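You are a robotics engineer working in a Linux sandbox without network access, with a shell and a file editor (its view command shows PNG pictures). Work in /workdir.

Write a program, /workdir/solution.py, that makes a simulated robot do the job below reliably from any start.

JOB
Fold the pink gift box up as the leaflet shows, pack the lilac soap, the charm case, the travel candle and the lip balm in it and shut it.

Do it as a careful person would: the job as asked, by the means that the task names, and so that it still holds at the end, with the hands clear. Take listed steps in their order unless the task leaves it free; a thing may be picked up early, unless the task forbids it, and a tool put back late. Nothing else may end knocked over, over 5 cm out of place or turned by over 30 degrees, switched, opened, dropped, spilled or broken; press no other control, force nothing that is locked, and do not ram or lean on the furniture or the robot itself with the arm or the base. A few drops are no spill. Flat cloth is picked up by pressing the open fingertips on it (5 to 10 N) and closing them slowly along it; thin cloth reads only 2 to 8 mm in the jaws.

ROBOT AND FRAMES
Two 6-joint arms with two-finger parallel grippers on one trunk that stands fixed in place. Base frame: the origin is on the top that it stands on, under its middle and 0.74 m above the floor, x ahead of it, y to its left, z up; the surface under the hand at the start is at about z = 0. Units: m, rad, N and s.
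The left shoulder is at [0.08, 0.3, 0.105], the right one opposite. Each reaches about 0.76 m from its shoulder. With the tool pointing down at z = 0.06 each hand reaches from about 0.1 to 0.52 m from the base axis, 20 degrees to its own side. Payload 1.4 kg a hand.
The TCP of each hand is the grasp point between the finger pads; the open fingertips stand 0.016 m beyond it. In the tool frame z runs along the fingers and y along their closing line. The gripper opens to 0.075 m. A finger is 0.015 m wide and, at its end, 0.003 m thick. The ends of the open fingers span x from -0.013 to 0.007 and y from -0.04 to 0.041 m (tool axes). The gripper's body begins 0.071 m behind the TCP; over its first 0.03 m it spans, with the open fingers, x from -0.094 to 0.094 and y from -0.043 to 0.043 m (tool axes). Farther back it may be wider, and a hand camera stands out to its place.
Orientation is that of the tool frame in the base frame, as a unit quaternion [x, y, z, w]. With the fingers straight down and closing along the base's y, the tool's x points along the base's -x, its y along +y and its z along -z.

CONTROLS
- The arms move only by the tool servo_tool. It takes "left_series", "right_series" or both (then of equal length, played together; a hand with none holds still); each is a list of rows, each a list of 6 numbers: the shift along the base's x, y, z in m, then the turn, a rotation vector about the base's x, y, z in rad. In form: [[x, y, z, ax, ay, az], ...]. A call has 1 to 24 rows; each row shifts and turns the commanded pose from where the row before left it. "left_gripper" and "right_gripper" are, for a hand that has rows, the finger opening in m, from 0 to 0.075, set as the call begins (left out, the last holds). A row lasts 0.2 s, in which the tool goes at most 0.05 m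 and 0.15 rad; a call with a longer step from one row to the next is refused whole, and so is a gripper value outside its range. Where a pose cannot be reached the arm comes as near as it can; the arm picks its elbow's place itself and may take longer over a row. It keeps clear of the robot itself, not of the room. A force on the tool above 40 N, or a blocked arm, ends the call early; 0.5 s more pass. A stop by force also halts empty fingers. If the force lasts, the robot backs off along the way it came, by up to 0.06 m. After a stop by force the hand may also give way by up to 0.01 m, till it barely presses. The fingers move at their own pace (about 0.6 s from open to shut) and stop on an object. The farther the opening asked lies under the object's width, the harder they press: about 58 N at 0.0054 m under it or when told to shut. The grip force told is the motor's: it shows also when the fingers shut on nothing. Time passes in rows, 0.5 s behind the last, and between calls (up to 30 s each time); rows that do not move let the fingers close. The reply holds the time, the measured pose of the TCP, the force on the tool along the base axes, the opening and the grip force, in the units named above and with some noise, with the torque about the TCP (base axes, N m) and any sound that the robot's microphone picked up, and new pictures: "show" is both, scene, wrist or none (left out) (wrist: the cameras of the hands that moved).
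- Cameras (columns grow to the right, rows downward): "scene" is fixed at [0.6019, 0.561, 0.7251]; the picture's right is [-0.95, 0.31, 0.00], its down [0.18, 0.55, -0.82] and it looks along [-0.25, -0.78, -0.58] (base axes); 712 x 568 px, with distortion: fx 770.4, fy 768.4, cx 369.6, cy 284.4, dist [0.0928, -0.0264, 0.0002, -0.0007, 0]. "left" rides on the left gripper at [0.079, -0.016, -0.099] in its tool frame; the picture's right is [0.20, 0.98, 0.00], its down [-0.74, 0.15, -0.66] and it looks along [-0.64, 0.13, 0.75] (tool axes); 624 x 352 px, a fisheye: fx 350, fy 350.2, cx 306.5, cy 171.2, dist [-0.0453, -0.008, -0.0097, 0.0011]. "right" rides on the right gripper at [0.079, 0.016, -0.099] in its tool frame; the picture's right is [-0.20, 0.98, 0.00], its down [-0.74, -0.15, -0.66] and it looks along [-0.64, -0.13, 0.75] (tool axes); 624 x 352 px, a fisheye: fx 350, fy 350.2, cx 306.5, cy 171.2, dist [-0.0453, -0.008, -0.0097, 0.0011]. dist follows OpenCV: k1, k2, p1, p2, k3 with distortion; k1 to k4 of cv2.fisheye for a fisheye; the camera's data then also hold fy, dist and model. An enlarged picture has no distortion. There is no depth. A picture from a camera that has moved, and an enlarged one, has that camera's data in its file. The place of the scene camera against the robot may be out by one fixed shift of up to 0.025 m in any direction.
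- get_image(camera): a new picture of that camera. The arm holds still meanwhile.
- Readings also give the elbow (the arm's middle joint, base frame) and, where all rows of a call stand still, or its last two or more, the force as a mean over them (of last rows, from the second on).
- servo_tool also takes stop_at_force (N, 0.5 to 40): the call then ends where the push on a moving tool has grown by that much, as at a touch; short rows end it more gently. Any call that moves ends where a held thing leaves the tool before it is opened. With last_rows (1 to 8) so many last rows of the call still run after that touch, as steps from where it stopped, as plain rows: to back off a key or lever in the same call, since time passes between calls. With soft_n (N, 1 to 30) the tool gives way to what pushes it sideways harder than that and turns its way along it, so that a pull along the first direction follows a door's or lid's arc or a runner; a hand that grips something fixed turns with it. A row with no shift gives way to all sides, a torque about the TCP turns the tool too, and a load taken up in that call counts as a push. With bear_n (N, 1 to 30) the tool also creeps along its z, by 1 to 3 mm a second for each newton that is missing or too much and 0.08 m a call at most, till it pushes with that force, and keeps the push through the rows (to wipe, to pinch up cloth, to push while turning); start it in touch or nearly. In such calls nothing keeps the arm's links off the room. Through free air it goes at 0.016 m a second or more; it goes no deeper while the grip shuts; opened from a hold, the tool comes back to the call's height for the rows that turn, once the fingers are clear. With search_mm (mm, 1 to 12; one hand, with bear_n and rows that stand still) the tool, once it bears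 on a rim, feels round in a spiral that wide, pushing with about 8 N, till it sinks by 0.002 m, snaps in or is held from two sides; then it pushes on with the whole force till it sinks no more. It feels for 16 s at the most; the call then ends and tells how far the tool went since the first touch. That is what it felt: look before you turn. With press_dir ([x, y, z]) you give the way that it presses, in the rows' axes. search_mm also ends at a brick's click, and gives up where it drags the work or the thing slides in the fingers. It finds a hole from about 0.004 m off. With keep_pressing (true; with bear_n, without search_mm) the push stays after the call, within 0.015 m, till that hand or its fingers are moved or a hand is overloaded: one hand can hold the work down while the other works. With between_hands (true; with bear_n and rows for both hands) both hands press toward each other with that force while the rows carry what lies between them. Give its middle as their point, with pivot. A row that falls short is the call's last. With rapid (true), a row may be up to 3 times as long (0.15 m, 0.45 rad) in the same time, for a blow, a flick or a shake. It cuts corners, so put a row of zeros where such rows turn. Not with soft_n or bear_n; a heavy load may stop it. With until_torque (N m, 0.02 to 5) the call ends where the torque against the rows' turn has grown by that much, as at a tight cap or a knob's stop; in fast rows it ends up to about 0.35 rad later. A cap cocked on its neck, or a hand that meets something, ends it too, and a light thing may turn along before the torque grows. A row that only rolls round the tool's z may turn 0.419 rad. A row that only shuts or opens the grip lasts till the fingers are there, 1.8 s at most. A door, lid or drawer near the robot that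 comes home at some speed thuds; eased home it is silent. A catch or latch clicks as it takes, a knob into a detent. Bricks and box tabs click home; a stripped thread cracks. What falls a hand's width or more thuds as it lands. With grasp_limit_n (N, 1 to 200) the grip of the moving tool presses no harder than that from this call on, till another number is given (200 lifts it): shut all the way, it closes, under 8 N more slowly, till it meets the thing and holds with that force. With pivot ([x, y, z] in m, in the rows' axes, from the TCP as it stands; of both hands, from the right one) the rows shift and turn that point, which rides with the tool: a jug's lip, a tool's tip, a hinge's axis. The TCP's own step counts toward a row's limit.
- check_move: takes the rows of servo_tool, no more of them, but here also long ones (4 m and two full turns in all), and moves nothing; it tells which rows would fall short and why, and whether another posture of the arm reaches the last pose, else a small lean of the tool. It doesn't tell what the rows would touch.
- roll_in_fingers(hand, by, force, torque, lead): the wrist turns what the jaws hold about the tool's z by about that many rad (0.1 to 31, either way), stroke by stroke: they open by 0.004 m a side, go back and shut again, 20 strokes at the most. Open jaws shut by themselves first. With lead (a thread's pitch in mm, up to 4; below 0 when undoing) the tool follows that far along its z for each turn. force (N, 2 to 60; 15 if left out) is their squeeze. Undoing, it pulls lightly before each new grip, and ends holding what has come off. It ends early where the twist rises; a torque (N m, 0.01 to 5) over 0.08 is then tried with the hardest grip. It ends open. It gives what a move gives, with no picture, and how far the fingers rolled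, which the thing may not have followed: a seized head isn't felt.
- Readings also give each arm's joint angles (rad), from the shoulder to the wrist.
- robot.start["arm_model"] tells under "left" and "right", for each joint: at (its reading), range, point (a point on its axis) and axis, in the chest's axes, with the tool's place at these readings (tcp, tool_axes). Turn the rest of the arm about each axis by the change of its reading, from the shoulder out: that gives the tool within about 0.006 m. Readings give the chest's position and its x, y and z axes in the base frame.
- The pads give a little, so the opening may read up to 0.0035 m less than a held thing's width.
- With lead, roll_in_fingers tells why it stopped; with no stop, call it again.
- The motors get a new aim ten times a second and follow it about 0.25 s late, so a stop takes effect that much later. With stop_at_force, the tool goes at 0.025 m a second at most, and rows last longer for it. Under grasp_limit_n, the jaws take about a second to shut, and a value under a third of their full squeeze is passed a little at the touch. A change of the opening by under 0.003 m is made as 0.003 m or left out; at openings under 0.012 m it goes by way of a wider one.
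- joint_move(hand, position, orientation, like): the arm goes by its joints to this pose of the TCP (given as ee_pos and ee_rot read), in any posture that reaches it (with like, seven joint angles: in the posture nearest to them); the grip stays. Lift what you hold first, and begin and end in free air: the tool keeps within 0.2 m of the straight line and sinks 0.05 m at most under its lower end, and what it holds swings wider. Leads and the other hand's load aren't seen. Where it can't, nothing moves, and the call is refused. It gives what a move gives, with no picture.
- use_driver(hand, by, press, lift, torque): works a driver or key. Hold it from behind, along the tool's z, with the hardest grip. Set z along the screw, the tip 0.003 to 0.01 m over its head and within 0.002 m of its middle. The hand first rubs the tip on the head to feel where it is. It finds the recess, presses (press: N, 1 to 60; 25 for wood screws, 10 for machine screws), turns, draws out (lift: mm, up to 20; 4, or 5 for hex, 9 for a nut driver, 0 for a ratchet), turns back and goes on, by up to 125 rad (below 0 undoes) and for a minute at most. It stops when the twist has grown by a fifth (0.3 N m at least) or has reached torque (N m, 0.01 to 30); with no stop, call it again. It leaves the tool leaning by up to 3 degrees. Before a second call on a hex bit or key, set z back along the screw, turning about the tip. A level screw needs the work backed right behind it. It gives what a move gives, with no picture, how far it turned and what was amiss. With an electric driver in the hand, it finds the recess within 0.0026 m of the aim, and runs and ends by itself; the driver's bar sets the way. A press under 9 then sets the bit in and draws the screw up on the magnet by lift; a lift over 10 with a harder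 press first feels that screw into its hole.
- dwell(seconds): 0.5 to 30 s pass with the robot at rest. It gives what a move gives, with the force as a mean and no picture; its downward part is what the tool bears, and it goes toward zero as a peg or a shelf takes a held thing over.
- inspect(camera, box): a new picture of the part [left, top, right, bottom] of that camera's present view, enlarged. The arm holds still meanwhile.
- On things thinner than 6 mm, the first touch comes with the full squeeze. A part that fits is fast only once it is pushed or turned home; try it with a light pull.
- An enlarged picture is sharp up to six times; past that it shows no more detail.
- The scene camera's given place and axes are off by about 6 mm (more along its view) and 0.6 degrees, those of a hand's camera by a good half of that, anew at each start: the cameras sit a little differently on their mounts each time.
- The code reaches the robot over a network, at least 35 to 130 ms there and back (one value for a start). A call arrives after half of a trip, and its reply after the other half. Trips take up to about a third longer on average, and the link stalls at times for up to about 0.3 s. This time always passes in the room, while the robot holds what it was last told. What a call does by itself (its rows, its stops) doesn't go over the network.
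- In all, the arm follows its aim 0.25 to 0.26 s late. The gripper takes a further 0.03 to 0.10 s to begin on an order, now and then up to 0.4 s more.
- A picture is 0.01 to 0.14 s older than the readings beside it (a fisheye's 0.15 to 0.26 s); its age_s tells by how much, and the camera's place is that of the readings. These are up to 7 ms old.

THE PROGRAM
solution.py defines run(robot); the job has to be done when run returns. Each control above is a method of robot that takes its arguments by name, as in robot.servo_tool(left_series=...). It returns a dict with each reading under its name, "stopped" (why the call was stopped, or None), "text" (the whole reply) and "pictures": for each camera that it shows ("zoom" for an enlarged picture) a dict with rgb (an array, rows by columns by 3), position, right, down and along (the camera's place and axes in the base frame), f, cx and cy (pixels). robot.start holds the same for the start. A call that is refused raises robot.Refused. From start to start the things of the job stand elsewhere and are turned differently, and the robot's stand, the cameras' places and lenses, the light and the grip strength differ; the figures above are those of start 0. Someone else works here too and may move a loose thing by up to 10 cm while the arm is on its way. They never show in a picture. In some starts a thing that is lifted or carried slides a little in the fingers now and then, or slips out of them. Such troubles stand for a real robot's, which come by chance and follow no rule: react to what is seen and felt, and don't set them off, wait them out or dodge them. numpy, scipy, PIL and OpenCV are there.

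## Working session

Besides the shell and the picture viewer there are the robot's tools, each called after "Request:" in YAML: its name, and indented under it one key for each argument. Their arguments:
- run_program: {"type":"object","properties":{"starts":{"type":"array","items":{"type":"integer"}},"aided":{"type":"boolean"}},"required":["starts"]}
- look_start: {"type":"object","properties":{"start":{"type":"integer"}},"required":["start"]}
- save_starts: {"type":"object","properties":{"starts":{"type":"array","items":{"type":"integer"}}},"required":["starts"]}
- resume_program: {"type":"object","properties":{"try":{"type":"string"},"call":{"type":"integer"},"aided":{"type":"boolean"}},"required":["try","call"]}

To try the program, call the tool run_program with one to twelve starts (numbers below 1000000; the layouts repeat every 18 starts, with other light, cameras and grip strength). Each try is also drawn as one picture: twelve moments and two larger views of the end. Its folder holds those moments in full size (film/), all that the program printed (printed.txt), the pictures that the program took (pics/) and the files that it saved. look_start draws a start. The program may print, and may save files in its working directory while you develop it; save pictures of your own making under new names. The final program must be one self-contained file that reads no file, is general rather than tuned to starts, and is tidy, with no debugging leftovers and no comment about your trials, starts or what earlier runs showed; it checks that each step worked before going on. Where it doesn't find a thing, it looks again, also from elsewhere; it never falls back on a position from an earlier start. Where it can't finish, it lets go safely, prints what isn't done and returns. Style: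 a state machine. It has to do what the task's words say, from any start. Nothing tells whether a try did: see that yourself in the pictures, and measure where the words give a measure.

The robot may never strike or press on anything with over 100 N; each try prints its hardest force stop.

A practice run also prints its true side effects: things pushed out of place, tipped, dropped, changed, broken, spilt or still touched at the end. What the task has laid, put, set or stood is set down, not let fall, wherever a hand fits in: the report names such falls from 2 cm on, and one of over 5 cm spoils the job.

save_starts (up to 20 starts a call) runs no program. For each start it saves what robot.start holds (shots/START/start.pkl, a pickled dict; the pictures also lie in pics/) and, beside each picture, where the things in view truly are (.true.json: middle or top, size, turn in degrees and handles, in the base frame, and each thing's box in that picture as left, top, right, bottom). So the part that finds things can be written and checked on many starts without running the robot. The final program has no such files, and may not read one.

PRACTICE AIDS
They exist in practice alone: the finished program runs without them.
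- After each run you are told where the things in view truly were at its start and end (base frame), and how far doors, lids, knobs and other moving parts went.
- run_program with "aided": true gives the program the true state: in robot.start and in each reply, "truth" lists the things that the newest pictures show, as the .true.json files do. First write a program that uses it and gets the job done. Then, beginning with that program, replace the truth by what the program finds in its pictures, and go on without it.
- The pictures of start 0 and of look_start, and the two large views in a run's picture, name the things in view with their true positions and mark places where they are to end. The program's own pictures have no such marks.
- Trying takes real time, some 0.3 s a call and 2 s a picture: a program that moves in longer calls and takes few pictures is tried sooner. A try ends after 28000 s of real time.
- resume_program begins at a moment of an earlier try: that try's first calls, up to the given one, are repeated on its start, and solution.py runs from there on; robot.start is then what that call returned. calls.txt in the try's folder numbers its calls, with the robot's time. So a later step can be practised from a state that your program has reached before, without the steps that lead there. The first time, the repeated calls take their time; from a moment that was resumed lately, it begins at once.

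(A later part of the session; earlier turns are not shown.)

```bash
cd /workdir; cat src/gg_gifts.py; cat src/ff_site.py
```

```text
# ---------------------------------------------------------------- handling the gifts

SEARCH = [HIGH_UP, vec(-0.3, -0.3, 1.9, 1.45, -0.6, -1.8), vec(-0.3, 0.1, 1.3, 1.5, -0.7, -1.57)]
GRIP_HEIGHT = 0.007
HEADROOM = 0.022
BOX_LEAN = (0, 12, 26, 40)
ANY_LEAN = (-25, -12, *BOX_LEAN)
FAR_LEAN = (48,)


def grasp(place, lean):
    """The tool pose that grips a gift standing at a place."""
    return place @ fingertip(vec(-0.000125 * lean, 0, GRIP_HEIGHT), tool_axes(-Z, X, lean))


def above(tool):
    return pose(0.055 * Z) @ tool


def viewpoint(place, lean):
    """The tool pose over a place from which the hand's camera sees all of a gift there."""
    return pose((0.015 + 0.001 * lean) * place[:3, 0]) @ above(grasp(place, lean))


def turned(place, period):
    """The places that look the same when a thing's outline repeats every `period` degrees."""
    return [place @ pose(ORIGIN, about(Z, a)) for a in range(0, 360, max(period, 30))]


class Packer(Bench):
    """Finding the gifts and carrying them."""

    def __init__(self, robot, site):
        super().__init__(robot, site)
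        self.gifts, self.spots, self.load = {}, [], None
        self.attempt, self.misses = [], []

    def scan(self, posture):
        """Pictures from high up, the arms swinging outward for as long as the table goes on."""
        views = []
        for hand in self.site.hands:
            self.pose_arms(self.site.rising[-1])
            for swing, y in self.site.swings:
                beyond = bare_table([view for view in views if view.name == hand])
                if y and not beyond[:, HANDS[hand] * CELLS[0, :, 1] > y].any():
                    break
                self.pose_arms({hand: mirrored(hand, posture, swing)})
                views += self.glance(hand, span=0.05)
        self.pose_arms(self.site.rising[-1])
        return views

    def seek(self, names):
        """Looks for these gifts from one posture after another until they are found."""
        for posture in SEARCH:
            missing = [name for name in names if name not in self.gifts]
            if missing:
                self.note_gifts(self.scan(posture) + [self.picture("scene")], missing)
        for name in names:
            if name not in self.gifts:
                raise Trouble(f"the {name} is not to be seen")

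    def sightings(self, view, name, level, crowded):
        """The sightings of a gift, but for those on another gift, which are of its label."""
        others = [place[:2, 3] for other, place in self.gifts.items() if other != name]
        return [(misfit, place) for misfit, place in GIFTS[name].sightings(view, level, crowded)
                if all(norm(place[:2, 3] - other) > 0.025 for other in others)]

    def note_gifts(self, views, names, in_box=False):
        """Takes the most trustworthy sighting of each gift."""
        for view in views:
            self.tracker.correct(view)
        for name in names:
            found = [(misfit + 0.12 * norm(place[:2, 3] - view.eye[:2]), place) for view in views
                     for misfit, place in self.sightings(view, name, CARD * in_box, in_box)
                     if not in_box or self.by_box(place)]
            if found:
                self.gifts[name] = min(found, key=lambda sighting: sighting[0])[1]

    def by_box(self, place):
        return norm(place[:3, 3] - self.box.centre) < 0.1

    def easiest(self, hand, places, lean, limits=repeat(1)):
        """The ease of the easiest grasp at these places, each with its limit, and its place."""
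        def ease(place, limit):
            tool = grasp(place, lean)
            return (min(limit, self.arms.ease(hand, tool, above(tool), viewpoint(place, lean)))
                    * 0.4 ** sum(near(tool, miss, 0.02, 10) for miss in self.misses))

        return max(((ease(place, limit), place) for place, limit in zip(places, limits)),
                   key=lambda option: option[0])

    def finger_room(self, name, place):
        """How far other things are from the two sides by which a gift is gripped."""
        half = GIFTS[name].width / 2
        sides = apply(place, np.array([(x, y, 0) for x in (-0.012, 0) for y in (-half, half)]))
        things = self.obstacles(name)
        return norm((things[things[:, 2] > 0.012] - sides[:, None])[..., :2], axis=2).min(initial=1)

    def plan(self, name, targets, leans):
        """The easiest way to take a gift to one of the targets: ease, hand, lean, from, to."""
        sources, plans = turned(self.gifts[name], GIFTS[name].period), []
        limits = [0.02 + 5 * self.finger_room(name, place) for place in sources]
        for hand in self.site.hands:
            for lean in leans:
                first, source = self.easiest(hand, sources, lean, limits)
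                second, target = self.easiest(hand, targets, lean)
                merit = min(first, second, 0.25 - 0.001 * abs(lean - 12)) + 0.01 * first
                plans.append((merit, hand, lean, source, target))
        return max(plans, key=lambda plan: plan[0])

    def sight(self, view, name, place, tolerance):
        """Where a picture shows a gift that ought to be near a place, or None."""
        found = [(misfit + norm((seen - place)[:3, 3]), seen)
                 for misfit, seen in self.sightings(view, name, place[2, 3], crowded=True)
                 if norm((seen - place)[:3, 3]) < tolerance]
        if not found:
            return None
        seen, period = min(found, key=lambda sighting: sighting[0])[1], GIFTS[name].period
        spin = bearing(seen[:, 0]) - bearing(place[:, 0])
        return seen @ pose(ORIGIN, about(Z, -period * round(spin / period)))

    def hover(self, name, targets, leans):
        """Brings a hand over a gift, looking again until the gift is right under it."""
        for _ in range(4):
            merit, hand, lean, source, target = self.plan(name, targets, leans)
            if merit < 0:
                raise Trouble(f"the {name} is out of reach")
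            self.attempt = [grasp(source, lean)]
            self.make_way(hand)
            self.arms.travel({hand: viewpoint(source, lean)}, {hand: OPEN}, self.clearance(), 1)
            view = self.picture(hand)
            seen = self.sight(view, name, source, 0.13)
            if seen is None:
                break
            self.gifts[name] = seen
            if near(seen, source, 0.022, 15):
                return view, lean, seen, target
        del self.gifts[name]
        raise Trouble(f"the {name} is not where it was seen")

    def pick(self, view, name, lean, source):
        """Feels for the ground beside a gift, which tells how far off it was seen, and grips it."""
        hand, gift, tool = view.name, GIFTS[name], grasp(source, lean)
        play = np.clip(self.finger_room(name, source) - 0.002, 0.01, 0.024)
        self.arms.move(hand, pose(0.045 * Z) @ tool, gift.width + play)
        level = self.arms.lower(hand, pose(-GRIP_HEIGHT * Z) @ tool)
        if level > gift.height - 0.003:
            raise Trouble(f"the fingers do not get down beside the {name}")
        if self.by_box(source):
            # The hand may rest on a wall instead.
            source = pose(max(0.0, level - 0.004) * Z) @ source
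        else:
            ray = apply(source, 0.7 * gift.height * Z) - view.eye
            error = level - 0.001 - 0.006 * abs(np.sin(rad(lean)))
            source = pose((*error * ray[:2] / ray[2], level)) @ source
        self.arms.move(hand, grasp(source, lean))
        self.arms.settle({hand: grasp(source, lean)})
        self.arms.grip({hand: 0})
        self.load = name, hand, lean, source
        del self.gifts[name]
        self.check_load()

    def carry(self, name, targets, leans):
        """Takes a gift to one of the targets; unless it is seen there, it counts as missing."""
        view, lean, source, target = self.hover(name, targets, leans)
        hand = view.name
        self.pick(view, name, lean, source)
        self.ferry(target)
        self.check_load()
        if self.arms.lower(hand, grasp(target, lean)) > HEADROOM:
            raise Trouble(f"something lies where the {name} is to go")
        self.unload()
        self.arms.move(hand, viewpoint(target, lean), OPEN, rest=2)
        if self.sight(self.picture(hand), name, target, 0.05) is not None:
            self.gifts[name] = target

    def check_load(self):
        name, hand, *_ = self.load
        if abs(self.arms.width(hand) - GIFTS[name].width) > 0.007:
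            raise Trouble(f"the {name} is not held square")

    def obstacles(self, name):
        """Points on the edges of the box and on the tops of all other gifts."""
        rings = [apply(place, GIFTS[other].rings[0])
                 for other, place in self.gifts.items() if other != name]
        tops = [part for ring in rings for part in np.linspace(ring, np.roll(ring, 1, 0), 6)]
        return np.vstack([self.box.rim()[0], *tops])

    def ferry(self, target):
        """Takes the load to over a target: level, over the table, and low where nothing stands."""
        name, hand, lean, source = self.load
        first, last = self.arms.joints(hand), self.arms.solve(hand, grasp(target, lean))
        path, obstacles = [], self.obstacles(name)
        for share in (0, *shares(1.1 * self.arms.rows_needed(hand, first, last, 0.03))):
            tool = self.tracker.tool(hand, first + share * (last - first))
            place = tool @ invert(grasp(np.eye(4), lean))
            outward, spot = self.site.outward, place[:3, 3] * (1, 1, 0)
            limit = max(self.site.edge - 0.04, blend(source, target, share)[:3, 3] @ outward)
            place = pose(spot - max(0.0, spot @ outward - limit) * outward,
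                         about(Z, bearing(place[:, 1]) - 90))
            gaps = obstacles - np.vstack([apply(place, GIFTS[name].rings[1]),
                                          apply(grasp(place, lean), HAND_HULL)])[:, None]
            lift = (HEADROOM + max(0.0, source[2, 3])
                    + gaps[norm(gaps[..., :2], axis=2) < 0.04, 2].max(initial=0.018))
            tool = pose(lift * Z) @ grasp(place, lean)
            path.append((self.arms.passing if 0 < share < 1 else self.arms.nearest)(hand, tool))
        self.arms.play({hand: path}, pace=0.045, rest=1)

    def unload(self):
        name, hand, *_ = self.load
        self.load = None
        self.arms.grip({hand: min(OPEN, max(self.arms.width(hand), GIFTS[name].width) + 0.01)})
        self.rise(hand, height=0.055)


# ---------------------------------------------------------------- where the work is done
# Postures are those of the left arm, unless they are listed by hand.

UPRIGHT = vec(0, -0.35, 1.55, 1.45, 0, 0)
HIGH_UP = vec(0, -0.35, 1.55, 1.45, -0.7, -1.57)
LOOKOUT = vec(-0.2, -0.03, 1.85, 1.15, -1.03, -1.7)
STAND_BY = vec(-0.05, 0.1, 1.65, 1.2, 0, 0)
FOLDED = vec(0, -0.52, 1.8, 1.47, 0, 0)
CALIBRATION = np.array([(-0.45, 0.4, 1.55, 1.2, -0.5, -1.2), (0.2, 0.1, 2.25, 1.3, -1.25, -1.65),
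                        (0.15, -0.2, 2.4, 1.1, -1.2, -0.45), (-1, -0.05, 1.95, 1.2, 0.05, 1.8),
                        (-0.9, 0.2, 1.7, 1.2, 0.35, 0.6)])
SIDES = {"left": "side+", "right": "side-"}


def mirrored(hand, posture, swing=0.0):
    """A posture for either arm, swung outward about the shoulder."""
    return (posture + vec(swing, 0, 0, 0, 0, 0)) * vec(HANDS[hand], 1, 1, 1, *[HANDS[hand]] * 2)


def edge_grip(name, radius, camera_side, offset, lean):
    """A grip across a flap's free edge: the flap, and the tool's pose on the flat blank."""
    panel = PANELS[name]
    return name, pose(panel.hinge + radius * panel.outward + offset * camera_side,
                      tool_axes(-panel.outward, camera_side, lean))


def front_grip(camera_side):
    """A grip from above on the locked front wall."""
    return "base", fingertip(vec(0.0634, 0, 0.016), tool_axes(-Z, camera_side, 15))


def centred(point, heading):
    """The place at which the blank's middle lies at a point."""
    return moved(lying(*point[:2], heading), 0.04)


class Site:
    """The robot faces the table's edge squarely, and both hands work between the arms."""

    # The hands that can go anywhere, and the way to the table's free edge.
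    hands, outward = list(HANDS), X
    # Where the blank is looked at, and where it is turned.
    middle, pivot = vec(0.26, 0, 0), vec(0.25, 0, 0)
    # The box's places for the steps, and how far from them the holding hand may take it over.
    raising = rolling = lying(0.265, 0, 66)
    tipping = tucking = lying(0.27, 0.08, 108)
    ironing, packing, closing = lying(0.15, 0, 180), lying(0.27, 0.085, 95), lying(0.28, 0.09, 95)
    leeway = 0.15, 72
    # How far apart gifts are put aside, and how far a hand may have to lean to get them back.
    spacing, stretch = 0.1, 26
    # The hand that folds each flap, and the box's place for that.
    folding = {"side+": ("left", lying(0.29, 0, 0)), "side-": ("right", lying(0.29, 0, 0)),
               "wing+": ("right", ironing), "wing-": ("left", ironing)}
    # Hand and grip for the front wall and for the lid's flap, while that is folded.
    tuck_grips = {"left": front_grip(Y), "right": edge_grip("tuck", 0.027, Y, 0, 25)}
    # How far each hand is turned aside while the lid is shut, and how far from its crease the
    # lid's flap is pushed.
    slants, leverage = {"left": 0, "right": 0}, 0.02

    rising = [{hand: mirrored(hand, posture) for hand in HANDS} for posture in (UPRIGHT, HIGH_UP)]
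    stand_by = {hand: mirrored(hand, STAND_BY) for hand in HANDS}
    calibration = {hand: mirrored(hand, CALIBRATION) for hand in HANDS}
    # The swings of a scan, each with how far aside the table has to go on for it.
    swings = (0, 0), (0.65, 0.33), (1.3, 0.5), (1.85, 0.7)

    def __init__(self):
        self.edge, self.fences = None, [vec((0.87, 0, 0.5, 0.035))]

    def measure(self, views):
        """Notes the table's free edge, and fences off what lies beyond its two ends."""
        self.edge = table_end(views, self.pivot, self.outward)
        low, high = CELLS[0, bare_table(views).sum(0) > 25, 1][[0, -1]]
        self.fences[1:] = vec((*Y, -low)), vec((*-Y, high))

    def lookout(self, hand, box):
        return mirrored(hand, LOOKOUT)

    def in_the_way(self, hand, tool):
        return HANDS[hand] * tool[1, 3] < 0.04

    def hand_for(self, point):
        return min(self.hands, key=lambda hand: norm(point - shoulder(hand)))

    def aside(self, point):
        """How far a point is outside the work area."""
        return abs(point[1]) - 0.45

    def berth(self, point):
        """How far a point is from the best places for putting a gift aside."""
        return norm((point[0] - 0.22, abs(point[1]) - 0.55))

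    def overhang(self, sides):
        """For flat sides: where the blank is gripped, by which grips, and where it goes then."""
        grips = {hand: edge_grip(name, 0.033, -X, -0.088, 22)
                 for hand, name in SIDES.items() if name in sides}
        return lying(self.edge - 0.022, 0, 0), grips, lying(0.3, 0, 0)

    def slide_to(self, box, place):
        """How far toward a place the blank is slid in one go."""
        swing = np.clip(deg(difference(box.place, place)[5]), -60, 60)
        return centred(self.pivot, box.heading + swing) if abs(swing) > 35 else place

    def way(self, box, place):
        """The stages by which the box goes to a place."""
        return box.stages(box.placed(place))


class Corner(Site):
    """The robot stands aslant in a corner, and the leaflet hems its left arm in.

    The right hand does all that one hand can do. For the rest it brings the box toward the
    left hand, which reaches through between the mast and the leaflet.
    """

    hands, outward = ["right"], about(Z, 225) @ X
    middle, pivot = vec(0.31, -0.3, 0), vec(0.33, -0.39, 0)
    raising, rolling = lying(0.21, -0.174, 89), lying(0.2, -0.128, 59)
    tipping, tucking = lying(0.355, -0.372, 303), lying(0.335, -0.252, 319)
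    ironing = lying(0.154, -0.071, 142)
    packing = closing = lying(0.243, -0.08, 120)
    leeway = 0.035, 12
    spacing, stretch = 0.074, 40
    tuck_grips = {"right": front_grip(-Y), "left": edge_grip("tuck", 0.027, Y, 0, 25)}
    slants, leverage = {"left": 0, "right": -26}, 0.0165
    folding = {"side+": ("right", lying(0.377, -0.436, 28)),
               "side-": ("right", lying(0.335, -0.535, -85)),
               "wing+": ("right", lying(0.34, -0.465, 90)),
               "wing-": ("right", lying(0.27, -0.453, 212))}

    rising = [{"left": mirrored("left", FOLDED, swing), "right": mirrored("right", posture)}
              for swing, posture in ((0, UPRIGHT), (-1.1, HIGH_UP))]
    stand_by = {"left": rising[-1]["left"], "right": mirrored("right", STAND_BY, 1)}
    calibration = {
        "left": vec((-1.3, -0.4, 1.6, 1.05, -0.3, -1.55), (-1.05, 0.15, 2.2, -0.3, -0.65, -1.7),
                    (-1.65, 0.45, 1.5, 1, 1, 0.85), (-1.5, 0.6, 1.35, 1.1, 0.95, 1.7),
                    (-1.05, 0.5, 1.2, 1.1, 0, 1.6)),
        "right": vec((-0.45, -0.25, 2.1, 0.95, 0, -1.65), (1.15, -0.05, 2.2, 1.25, -1.15, -1.35),
                     (0.85, -0.25, 1.85, 1.25, -0.25, 1.75), (-0.1, 0.45, 1.4, 1.25, 0.45, 1.65),
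                     (-1.35, -0.25, 2.4, 1.2, 1, 1.3))}
    swings = (0, 0), (-0.65, 0), (0.5, 0), (0.9, 0), *Site.swings[2:]

    def __init__(self):
        super().__init__()
        self.depth, self.fences = None, []

    def measure(self, views):
        """Notes the table's free edge, and fences off the leaflet, which leans back."""
        self.edge = table_end(views, self.pivot, self.outward)
        self.depth = table_end(views, vec(0.23, -0.23, 0), -self.outward)
        face, end = 0.89 * self.outward + 0.45 * Z, np.cross(Z, self.outward)
        self.fences[:] = [vec((*face, 0.89 * self.depth), (*end, -0.58))]
        if self.depth < 0.19:
            raise Trouble("the leaflet leaves too little room")

    def lookout(self, hand, box):
        offset = box.corners().mean(0) - shoulder(hand)
        if hand == "right":
            return vec(rad(min(bearing(offset), 47)) - 0.85, -0.52, 1.98, 1.28, 0.8, 1.58)
        return vec(-1, 0.2, 1.3, 1.06, -0.6, -1.3) if norm(offset) < 0.73 else self.stand_by[hand]

    def in_the_way(self, hand, tool):
        return hand == "right"

    def aside(self, point):
        return norm((point - shoulder("right"))[:2]) - 0.535

    def berth(self, point):
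        return norm(point - vec(0.6, -0.3, 0))

    def overhang(self, sides):
        name, s = ("side-", -1) if "side-" in sides else ("side+", 1)
        middle = (self.edge - 0.072) * self.outward + 0.62 * np.cross(Z, self.outward)
        place = lying(*middle[:2], 172 - 97 * s) @ pose(0.02 * X)
        grips = {"right": edge_grip(name, 0.033, s * X, -0.088, 5)}
        return place, grips, pose(-0.06 * self.outward) @ place

    def slide_to(self, box, place):
        """Under one hand the blank turns only as it slides, and by less than the hand does.

        So it may have to go to and fro.
        """
        miss, radius = difference(box.place, place), 0.23
        start, end = apply(box.place, -0.04 * X), apply(place, -0.04 * X)
        if norm(miss[:3]) + 0.03 < radius * abs(miss[5]):
            end = max((self.middle, 2 * self.pivot - self.middle),
                      key=lambda end: norm(end - start))
        most = (norm(end - start) + 0.03) / radius
        return centred(end, box.heading + deg(np.clip(1.7 * miss[5], -most, most)))

    def way(self, box, place):
        boxes = [box, *map(self.confined, box.stages(box.placed(place))[2:-3:3]), box.placed(place)]
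        return [stage for start, end in zip(boxes, boxes[1:]) for stage in start.stages(end)]

    def confined(self, box):
        """The box, slid clear of the arm's foot, of the gifts put aside and of the leaflet."""
        corners = box.corners()
        away = unit((corners.mean(0) - shoulder("right")) * (1, 1, 0))
        reach = (corners - shoulder("right")) @ away
        shift = min(max(0.0, 0.06 - reach.min()), 0.5 - reach.max()) * away
        gap = self.depth + ((corners + shift) @ self.outward).min()
        shift += max(0.0, 0.035 - gap) * self.outward
        return box.placed(pose(shift) @ box.place)


class Mirror:
    """The robot as a mirror shows it, so that a corner on either side is worked the same way."""

    FLIP = vec(1, -1, 1)

    def __init__(self, robot):
        self.robot, self.Refused = robot, robot.Refused

    @staticmethod
    def swap(name):
        hand, mark, rest = name.partition("_")
        return OTHER.get(hand, hand) + mark + rest

    def reflect(self, reply):
        reply = {self.swap(name): value for name, value in reply.items()}
        for hand in HANDS:
            reply[hand + "_ee_pos"] = self.FLIP * reply[hand + "_ee_pos"]
            reply[hand + "_ee_rot"] = vec(*-self.FLIP, 1) * reply[hand + "_ee_rot"]
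        return reply

    def dwell(self, seconds):
        return self.reflect(self.robot.dwell(seconds=seconds))

    def servo_tool(self, **orders):
        for name in {"left_series", "right_series"} & set(orders):
            orders[name] = (np.r_[self.FLIP, -self.FLIP] * orders[name]).tolist()
        return self.reflect(self.robot.servo_tool(
            **{self.swap(name): value for name, value in orders.items()}))

    def get_image(self, camera):
        twin = self.swap(camera)
        picture = dict(self.robot.get_image(camera=twin)["pictures"][twin])
        picture.update({name: self.FLIP * picture[name] for name in ("position", "down", "along")},
                       right=-self.FLIP * picture["right"], rgb=np.asarray(picture["rgb"])[:, ::-1])
        picture["cx"] = picture["rgb"].shape[1] - 1 - picture["cx"]
        return {"pictures": {camera: picture}}
```

View /workdir/runs/085_start113/film.png

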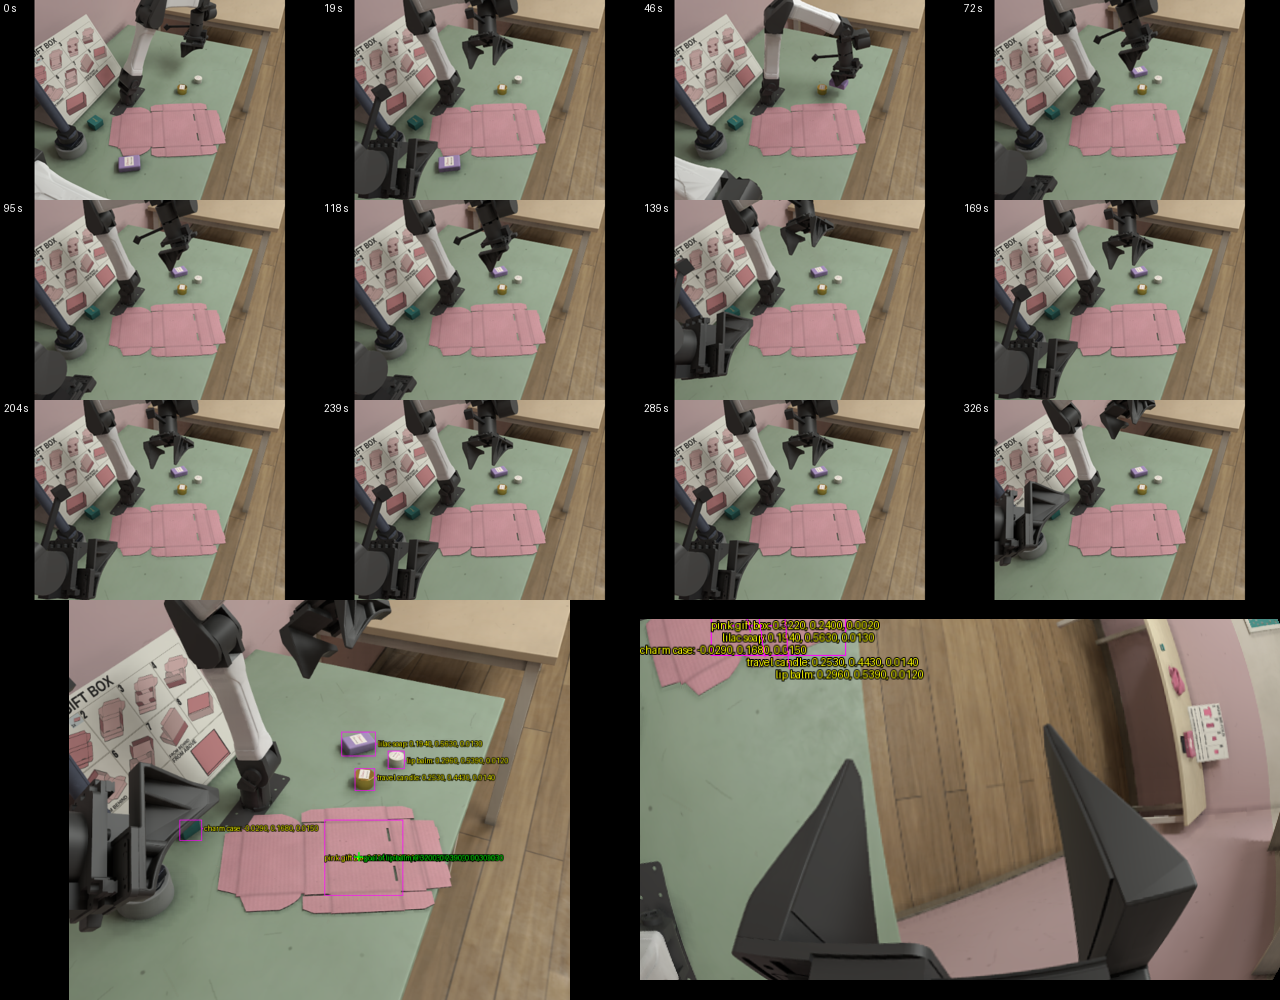

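```bash
cd /workdir; cat tmp/wg.py; cut -c1-110 runs/085_start113/calls.txt | sed -n 1,110p; sed -n 650,720p src/h_job.py
```

```text
import sys; sys.path.insert(0,'/workdir')
from dev import *
def load(d):
    calls=[l.split() for l in open(d+'/calls.txt')]; pn=[int(c[0]) for c in calls if c[-1]=='get_image']
    fs=[f[:-4] for f in sorted(glob.glob(d+'/pics/*.png'),key=lambda s:int(s.split('/')[-1].split('_')[0])) if '/000_' not in f]
    return dict(zip(pn,fs))
R=Run('078_start64'); M={}
for k,p in R.L['pics'].items():
    if p['cam'] in HANDS and p['cam'] not in M: v=R.view(p['n']); M[p['cam']]=invert(forward(v.name,v.joints)[0])@v.given
def view(f,bal={}):
    h=f.split('_')[-1]; v=View(h,loadpic(f),np.zeros(6),None); v.joints=inverse(h,v.given@invert(M[h])); return v
if __name__=='__main__':
  for s in sys.argv[1:]:
    P=load('/workdir/runs/085_start'+s); ns=sorted(P)
    k=ns.index(543) if s=='115' else len(ns)-7
    pairs=[(a,b) for a,b in zip(ns[:k],ns[1:k]) if b==a+1][-7:]
    o=[]; t=Tracker(); t.locked={**LOCKED,'front':89.3}
    for a,b in pairs[::-1]:
        t.expect(Box(lying(0.27,0.085,95),{**LOCKED,'front':89.3,'back':16,'tuck':42,'back ear+':86,'back ear-':86,'wing+':85,'wing-':85}),WINGS)
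        vs=[view(P[a]),view(P[b])]
        if any(v.name=='scene' for v in vs): continue
        for v in vs: t.correct(v)
        q=t.observe(vs,0.05,15)
        if q>0.5: o.append('%d:%.0f/%.0f'%(a,t.box.angles['wing+'],t.box.angles['wing-']))
    print(s,*o[::-1])
1 1.1 s dwell
2 3.9 s servo_tool
3 7.1 s servo_tool
4 7.2 s get_image
5 9.2 s get_image
6 11.3 s servo_tool
7 11.4 s get_image
8 13.5 s servo_tool
9 13.6 s get_image
10 15.3 s servo_tool
11 15.4 s get_image
12 19.3 s servo_tool
13 19.4 s get_image
14 23.2 s servo_tool
15 28.6 s servo_tool
16 31.0 s servo_tool
17 31.1 s get_image
18 32.1 s servo_tool
19 33.1 s servo_tool
20 34.3 s servo_tool
21 35.6 s servo_tool
22 36.4 s servo_tool
23 37.2 s servo_tool
24 38.0 s servo_tool
25 38.8 s servo_tool
26 40.3 s servo_tool
27 45.8 s servo_tool
28 48.2 s servo_tool
29 49.1 s servo_tool
30 50.1 s servo_tool
31 51.5 s servo_tool
32 52.3 s servo_tool
33 53.1 s servo_tool
34 54.3 s servo_tool
35 55.6 s servo_tool
36 55.7 s get_image
37 60.7 s servo_tool
38 64.5 s servo_tool
39 64.5 s get_image
40 66.2 s servo_tool
41 69.9 s servo_tool
42 71.5 s servo_tool
43 74.7 s servo_tool
44 74.8 s get_image
45 76.6 s get_image
46 78.7 s servo_tool
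47 78.8 s get_image
48 80.9 s servo_tool
49 80.9 s get_image
50 82.7 s servo_tool
51 82.7 s get_image
52 86.7 s servo_tool
53 86.7 s get_image
54 91.5 s servo_tool
55 94.9 s servo_tool
56 98.1 s servo_tool
57 98.2 s get_image
58 99.8 s get_image
59 101.9 s servo_tool
60 102.0 s get_image
61 104.1 s servo_tool
62 104.1 s get_image
63 105.9 s servo_tool
64 105.9 s get_image
65 110.1 s servo_tool
66 110.1 s get_image
67 115.2 s servo_tool
68 118.4 s servo_tool
69 121.6 s servo_tool
70 121.7 s get_image
71 123.4 s get_image
72 125.5 s servo_tool
73 125.6 s get_image
74 127.8 s servo_tool
75 127.9 s get_image
76 129.7 s servo_tool
77 129.7 s get_image
78 133.7 s servo_tool
79 133.7 s get_image
80 138.7 s servo_tool
81 141.9 s servo_tool
82 145.1 s servo_tool
83 145.2 s get_image
84 146.8 s get_image
85 149.0 s servo_tool
86 149.1 s get_image
87 151.2 s servo_tool
88 151.2 s get_image
89 153.0 s servo_tool
90 153.1 s get_image
91 157.0 s servo_tool
92 157.1 s get_image
93 162.0 s servo_tool
94 165.2 s servo_tool
95 168.6 s servo_tool
96 168.7 s get_image
97 170.3 s get_image
98 172.4 s servo_tool
99 172.5 s get_image
100 174.6 s servo_tool
101 174.7 s get_image
102 176.4 s servo_tool
103 176.5 s get_image
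104 180.4 s servo_tool
105 180.5 s get_image
106 185.4 s servo_tool
107 188.7 s servo_tool
108 191.9 s servo_tool
109 192.0 s get_image
110 193.5 s get_image
    def step(self):
        try:
            return getattr(self, self.state)()
        except (Trouble, self.robot.Refused) as trouble:
            self.trouble = trouble
            if self.state != "recover":
                self.failed = self.state
            return "recover"

    def give_up(self):
        state, reason = self.state, "no progress"
        if state in ("recover", self.failed):
            state, reason = self.failed, self.trouble
        missing = ", ".join(name for name in GIFTS if name not in self.packed) or "none"
        print(f"Not done: the box is not shut. Stopped at '{state.replace('_', ' ')}' ({reason}). "
              f"Gifts not packed: {missing}.")
        for _ in range(3):
            try:
                return self.let_go()
            except (Trouble, self.robot.Refused):
                continue

    def work(self):
        while self.state != "done":
            self.visits[self.state] += 1
            if self.visits[self.state] > PATIENCE.get(self.state, 12):
                return self.give_up()
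            self.state = self.step()


def run(robot):
    side = open_side(View("scene", robot.start["pictures"]["scene"]))
    Job(Mirror(robot) if side == "left" else robot, Corner() if side else Site()).work()
```

```bash
cd /workdir; cat src/f_arms.py; sed -n 1,60p dev.py
```

```text
# ---------------------------------------------------------------- arm motion

HAND_HULL = np.array([(0, -0.04, TIP), (0, 0.04, TIP), (-0.095, -0.05, -0.055),
                      (-0.095, 0.05, -0.055), (0.01, -0.06, -0.06), (0.01, 0.06, -0.06),
                      (0.1, 0, -0.08)])
FULL_SQUEEZE = 200


class Arms:
    """Moves the arms along paths of joint readings, made from true poses."""

    def __init__(self, robot, tracker, fences):
        self.robot, self.tracker, self.fences = robot, tracker, fences
        self.reply = robot.dwell(seconds=0.5)
        self.aim = {hand: self.joints(hand) for hand in HANDS}
        self.squeeze = dict.fromkeys(HANDS, FULL_SQUEEZE)
        self.clicks = 0

    def joints(self, hand):
        axes = Rotation.from_quat(self.reply[hand + "_ee_rot"]).as_matrix()
        return inverse(hand, pose(self.reply[hand + "_ee_pos"], axes))

    def tool(self, hand):
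        return self.tracker.tool(hand, self.joints(hand))

    def width(self, hand):
        return self.reply[hand + "_grip_width"]

    def ease(self, hand, *tools):
        """How freely the arm takes the worst of these poses; below 0, it cannot."""
        postures = [self.tracker.joints(hand, tool) for tool in tools]
        least = min(slack(q) for q in postures)
        if least < 0:
            return least
        return min(least, *(8 * room(hand, q, self.fences) for q in postures))

    def nearest(self, hand, tool):
        """Joint aims for a pose; where the wrist is at its end, the tool leans to get there."""
        for _ in range(40):
            ideal = self.tracker.joints(hand, tool)
            if ideal[2] > 0.38:
                break
            tool = pose(0.004 * unit((shoulder(hand) - tool[:3, 3]) * (1, 1, 0))) @ tool
        q = bounded(ideal)
        for _ in range(2 * np.any(q[3:] != ideal[3:])):
            spins = forward(hand, q)[1][:, :3]
            slope = spins[:3] + np.cross(spins[3:].T, tool[:3, 3]).T
            miss = (tool - self.tracker.tool(hand, q))[:3, 3]
            q[:3] += np.linalg.solve(slope.T @ slope + 0.003 * np.eye(3), slope.T @ miss)
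        return bounded(q)

    def passing(self, hand, tool):
        """Joint aims for a pose on the way, moved aside if the mast or the own arm is too near."""
        def spare(tool):
            return room(hand, self.nearest(hand, tool), self.fences[:1])

        for _ in range(5):
            if spare(tool) < 0.025:
                tool = max((pose(0.012 * way) @ tool for way in (ORIGIN, X, Y, -Y, Z)), key=spare)
        return self.nearest(hand, tool)

    def solve(self, hand, tool, force=ORIGIN, torque=ORIGIN):
        """Joint aims for a pose, set beyond it so that the soft joints push with a force."""
        if slack(self.tracker.joints(hand, tool)) < -0.12:
            raise Trouble("a hand cannot reach its goal")
        q = self.nearest(hand, tool)
        wrench = np.r_[force, np.cross(apply(tool, TIP * Z), force) + torque]
        return q + wrench @ forward(hand, q)[1] / JOINT_STIFFNESS

    def play(self, paths, grips=None, pace=0.03, rest=0, may_slip=False, squeeze=FULL_SQUEEZE):
        """Runs paths of joint aims, the hands in step, at `pace` metres a row at most.

        With `may_slip`, the move goes on to its end when card leaves the jaws.
        """
        rows = {hand: [] for hand in paths}
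        for i in range(max(len(path) for path in paths.values())):
            legs = {hand: (self.aim[hand], bounded(path[min(i, len(path) - 1)]))
                    for hand, path in paths.items()}
            amount = max(self.rows_needed(hand, *leg, pace) for hand, leg in legs.items())
            for hand, (start, end) in legs.items():
                rows[hand] += self.steps(hand, start, end, amount).tolist()
                self.aim[hand] = end
        orders = {hand + "_gripper": float(width) for hand, width in (grips or {}).items()}
        if any(self.squeeze[hand] != squeeze for hand in grips or ()):
            orders["grasp_limit_n"] = squeeze
            self.squeeze.update(dict.fromkeys(paths, squeeze))
        rows = {hand + "_series": part + [[0.0] * 6] * rest for hand, part in rows.items()}
        for i in range(0, max(len(part) for part in rows.values()), 24):
            self.reply = self.robot.servo_tool(
                **{key: part[i:i + 24] for key, part in rows.items()}, **orders)
            self.clicks += (self.reply.get("heard") or "").count("click")
            orders = {}
            if self.reply["stopped"] or "out of reach" in self.reply["text"]:
                ends = {hand: [q] for hand, q in self.aim.items()}
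                self.aim = {hand: self.joints(hand) for hand in HANDS}
                reason = self.reply["stopped"] or "an arm fell short of its path"
                if may_slip and "left the tool" in reason:
                    return self.play(ends, grips, pace, rest, may_slip, squeeze)
                raise Trouble(reason)

    @staticmethod
    def steps(hand, start, end, amount):
        tools = [forward(hand, start + share * (end - start))[0] for share in (0, *shares(amount))]
        return np.array([difference(a, b) for a, b in zip(tools, tools[1:])])

    def rows_needed(self, hand, start, end, pace):
        steps = self.steps(hand, start, end, np.abs(end - start).sum() / 0.15)
        return len(steps) * max(norm(steps[:, :3], axis=1).max() / pace,
                                norm(steps[:, 3:], axis=1).max() / 0.147)

    def line(self, hand, tool):
        """Joint aims along the straight way from where the tool is to a pose."""
        start = self.tool(hand)
        step = difference(start, tool)
        return [self.solve(hand, blend(start, tool, share))
                for share in shares(max(norm(step[:3]) / 0.055, norm(step[3:]) / 0.28))]

    def move(self, hand, tool, grip=None, pace=0.02, rest=0):
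        self.play({hand: self.line(hand, tool)}, None if grip is None else {hand: grip}, pace, rest)

    def grip(self, grips):
        self.play({hand: [self.aim[hand]] for hand in grips}, grips, may_slip=True)

    def settle(self, goals):
        """Makes up for the joints' friction, so that the tools come to rest at their goals."""
        for _ in range(2):
            if all(norm(difference(self.tool(hand), tool)[:3]) < 0.002
                   for hand, tool in goals.items()):
                return
            self.play({hand: [self.aim[hand] + np.clip(self.solve(hand, tool) - self.joints(hand),
                                                       -0.03, 0.03)]
                       for hand, tool in goals.items()})

    def lower(self, hand, tool):
        """Lowers the tool over a pose until it rests on something; gives its height over it."""
        start, lag = (self.tool(hand) - tool)[2, 3], 0
        for goal, trail in ((0.65 * start, 0.02), (0.2 * start, 0.012), (-0.009, 0.012)):
            self.play({hand: [self.solve(hand, pose(goal * Z) @ tool) + lag]},
                      pace=0.013 if goal > 0 else 0.005)
            height = (self.tool(hand) - tool)[2, 3]
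            lag = np.clip(self.aim[hand] - self.joints(hand), -0.01, 0.01)
            if height > goal + trail:
                break
        self.play({hand: [self.joints(hand)]})
        return height

    def route(self, hand, end, height):
        """Joint aims up, across and down to a posture, the hand keeping above a height."""
        start, path = self.joints(hand), []
        for share in (0, *shares(np.abs(end - start).max() / 0.42)):
            tool = self.tracker.tool(hand, start + share * (end - start))
            lack = max(0.0, height - apply(tool, HAND_HULL)[:, 2].min())
            if 0 < share < 1:
                path.append(self.passing(hand, pose(lack * Z) @ tool))
            elif lack:
                path.append(self.nearest(hand, pose(lack * Z) @ tool))
        return path + [end]

    def travel(self, goals, grips=None, height=0.08, rest=0):
        self.play({hand: self.route(hand, self.solve(hand, tool), height)
                   for hand, tool in goals.items()}, grips, 0.048, rest)


import glob,json,pickle,sys,copy,os
sys.path.insert(0,'/workdir')
for f in sorted(glob.glob('/workdir/src/[a-h]*_*.py')): exec(compile(open(f).read(),f,'exec'))
from util import loadpic
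exec(open('/workdir/src/y_truth.py').read())
def draw(view,box,match=None,s=2,col=(255,255,0),im=None):
    if im is None: im=cv2.resize(np.ascontiguousarray(np.asarray(view.lens['rgb'])[:,:,::-1]),None,fx=s,fy=s,interpolation=cv2.INTER_CUBIC)
    for n,F in (box.frames.items() if box else ()):
        o=PANELS[n].outline; P=apply(F,np.concatenate([np.linspace(a,b,int(norm(a-b)/0.004)+2) for a,b in zip(o,np.roll(o,-1,0))]))
        P=P+F[:3,2]*CARD/2*np.sign((view.eye-F[:3,3])@F[:3,2])
        for p in view.project(P)[~box.hides(view.eye,P)]: cv2.circle(im,(int((p[0]+.5)*s),int((p[1]+.5)*s)),1,col,-1)
    if match is not None:
        for p in match[3]: cv2.circle(im,(int((p[0]+.5)*s),int((p[1]+.5)*s)),1,(0,0,255),-1)
    return im
def sheet(ims,cols,W=None,f='/workdir/tmp/a.png'):
    W=W or ims[0].shape[1]; ims=[cv2.resize(a,(W,a.shape[0]*W//a.shape[1]),interpolation=cv2.INTER_AREA) for a in ims]; H=max(len(a) for a in ims)
    ims=[np.pad(a,((0,H-len(a)+2),(0,2),(0,0))) for a in ims]
    while len(ims)%cols: ims.append(ims[0]*0)
    cv2.imwrite(f,np.vstack([np.hstack(ims[k:k+cols]) for k in range(0,len(ims),cols)]))
class Run:
    def __init__(s,r):
        s.d=sorted(glob.glob('/workdir/runs/'+r.rstrip('/')+'*'))[0]; s.L=pickle.load(open(s.d+'/log.pkl','rb'))
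        s.files=[x[:-4] for x in sorted(glob.glob(s.d+'/pics/*.png'),key=lambda s:int(s.split('/')[-1].split('_')[0])) if '/000_' not in x]
        s.files=s.files[len(s.files)-sum(e[1] in("get_image","inspect") for e in s.L["log"]):]
        s.byn={p['n']:k for k,p in s.L['pics'].items()}; s.log={e[0]:e for e in s.L['log']}
    def view(s,n):
        k=s.byn[n]; p=s.L['pics'][k]; v=View(p['cam'],s.pic(k),p['joints'],p['balance']); v.camera=p['camera']; v.T=p['T']; v.n=n; return v
    def pic(s,k):
        P=loadpic(s.files[k])
        if s.L.get('side')!='left': return P
        class F:
            Refused=None
            def get_image(_,camera): return {'pictures':{camera:P}}
        return Mirror(F()).get_image('scene')['pictures']['scene']
    def calls(s,fn): return [n for n in s.byn if any(w[0]==fn for w in s.log[n][3]['where'])]
    def true(s,n):
        b=None
        for e in s.L['log']:
            if e[0]>n: break
            if e[3].get('truth'): b=truebox(e[3]['truth'],b)
        return b
def replay(R,l,shapes=(),guess=None,loose=None):
    t=Tracker(); t.errors=l['errors'].copy(); t.spread=l['spread'].copy(); t.box=Box(*l['guess']); t.loose=set(l['loose']); t.shapes=list(shapes)
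    if guess is not None: t.loose=set(); t.expect(guess,loose or ())
    vs=[R.view(R.L['pics'][k]['n']) for k in l['pics']]
    for v in vs: t.correct(v)
    q=t.observe(vs,l['span'],l['swing']); return t,vs,q
```

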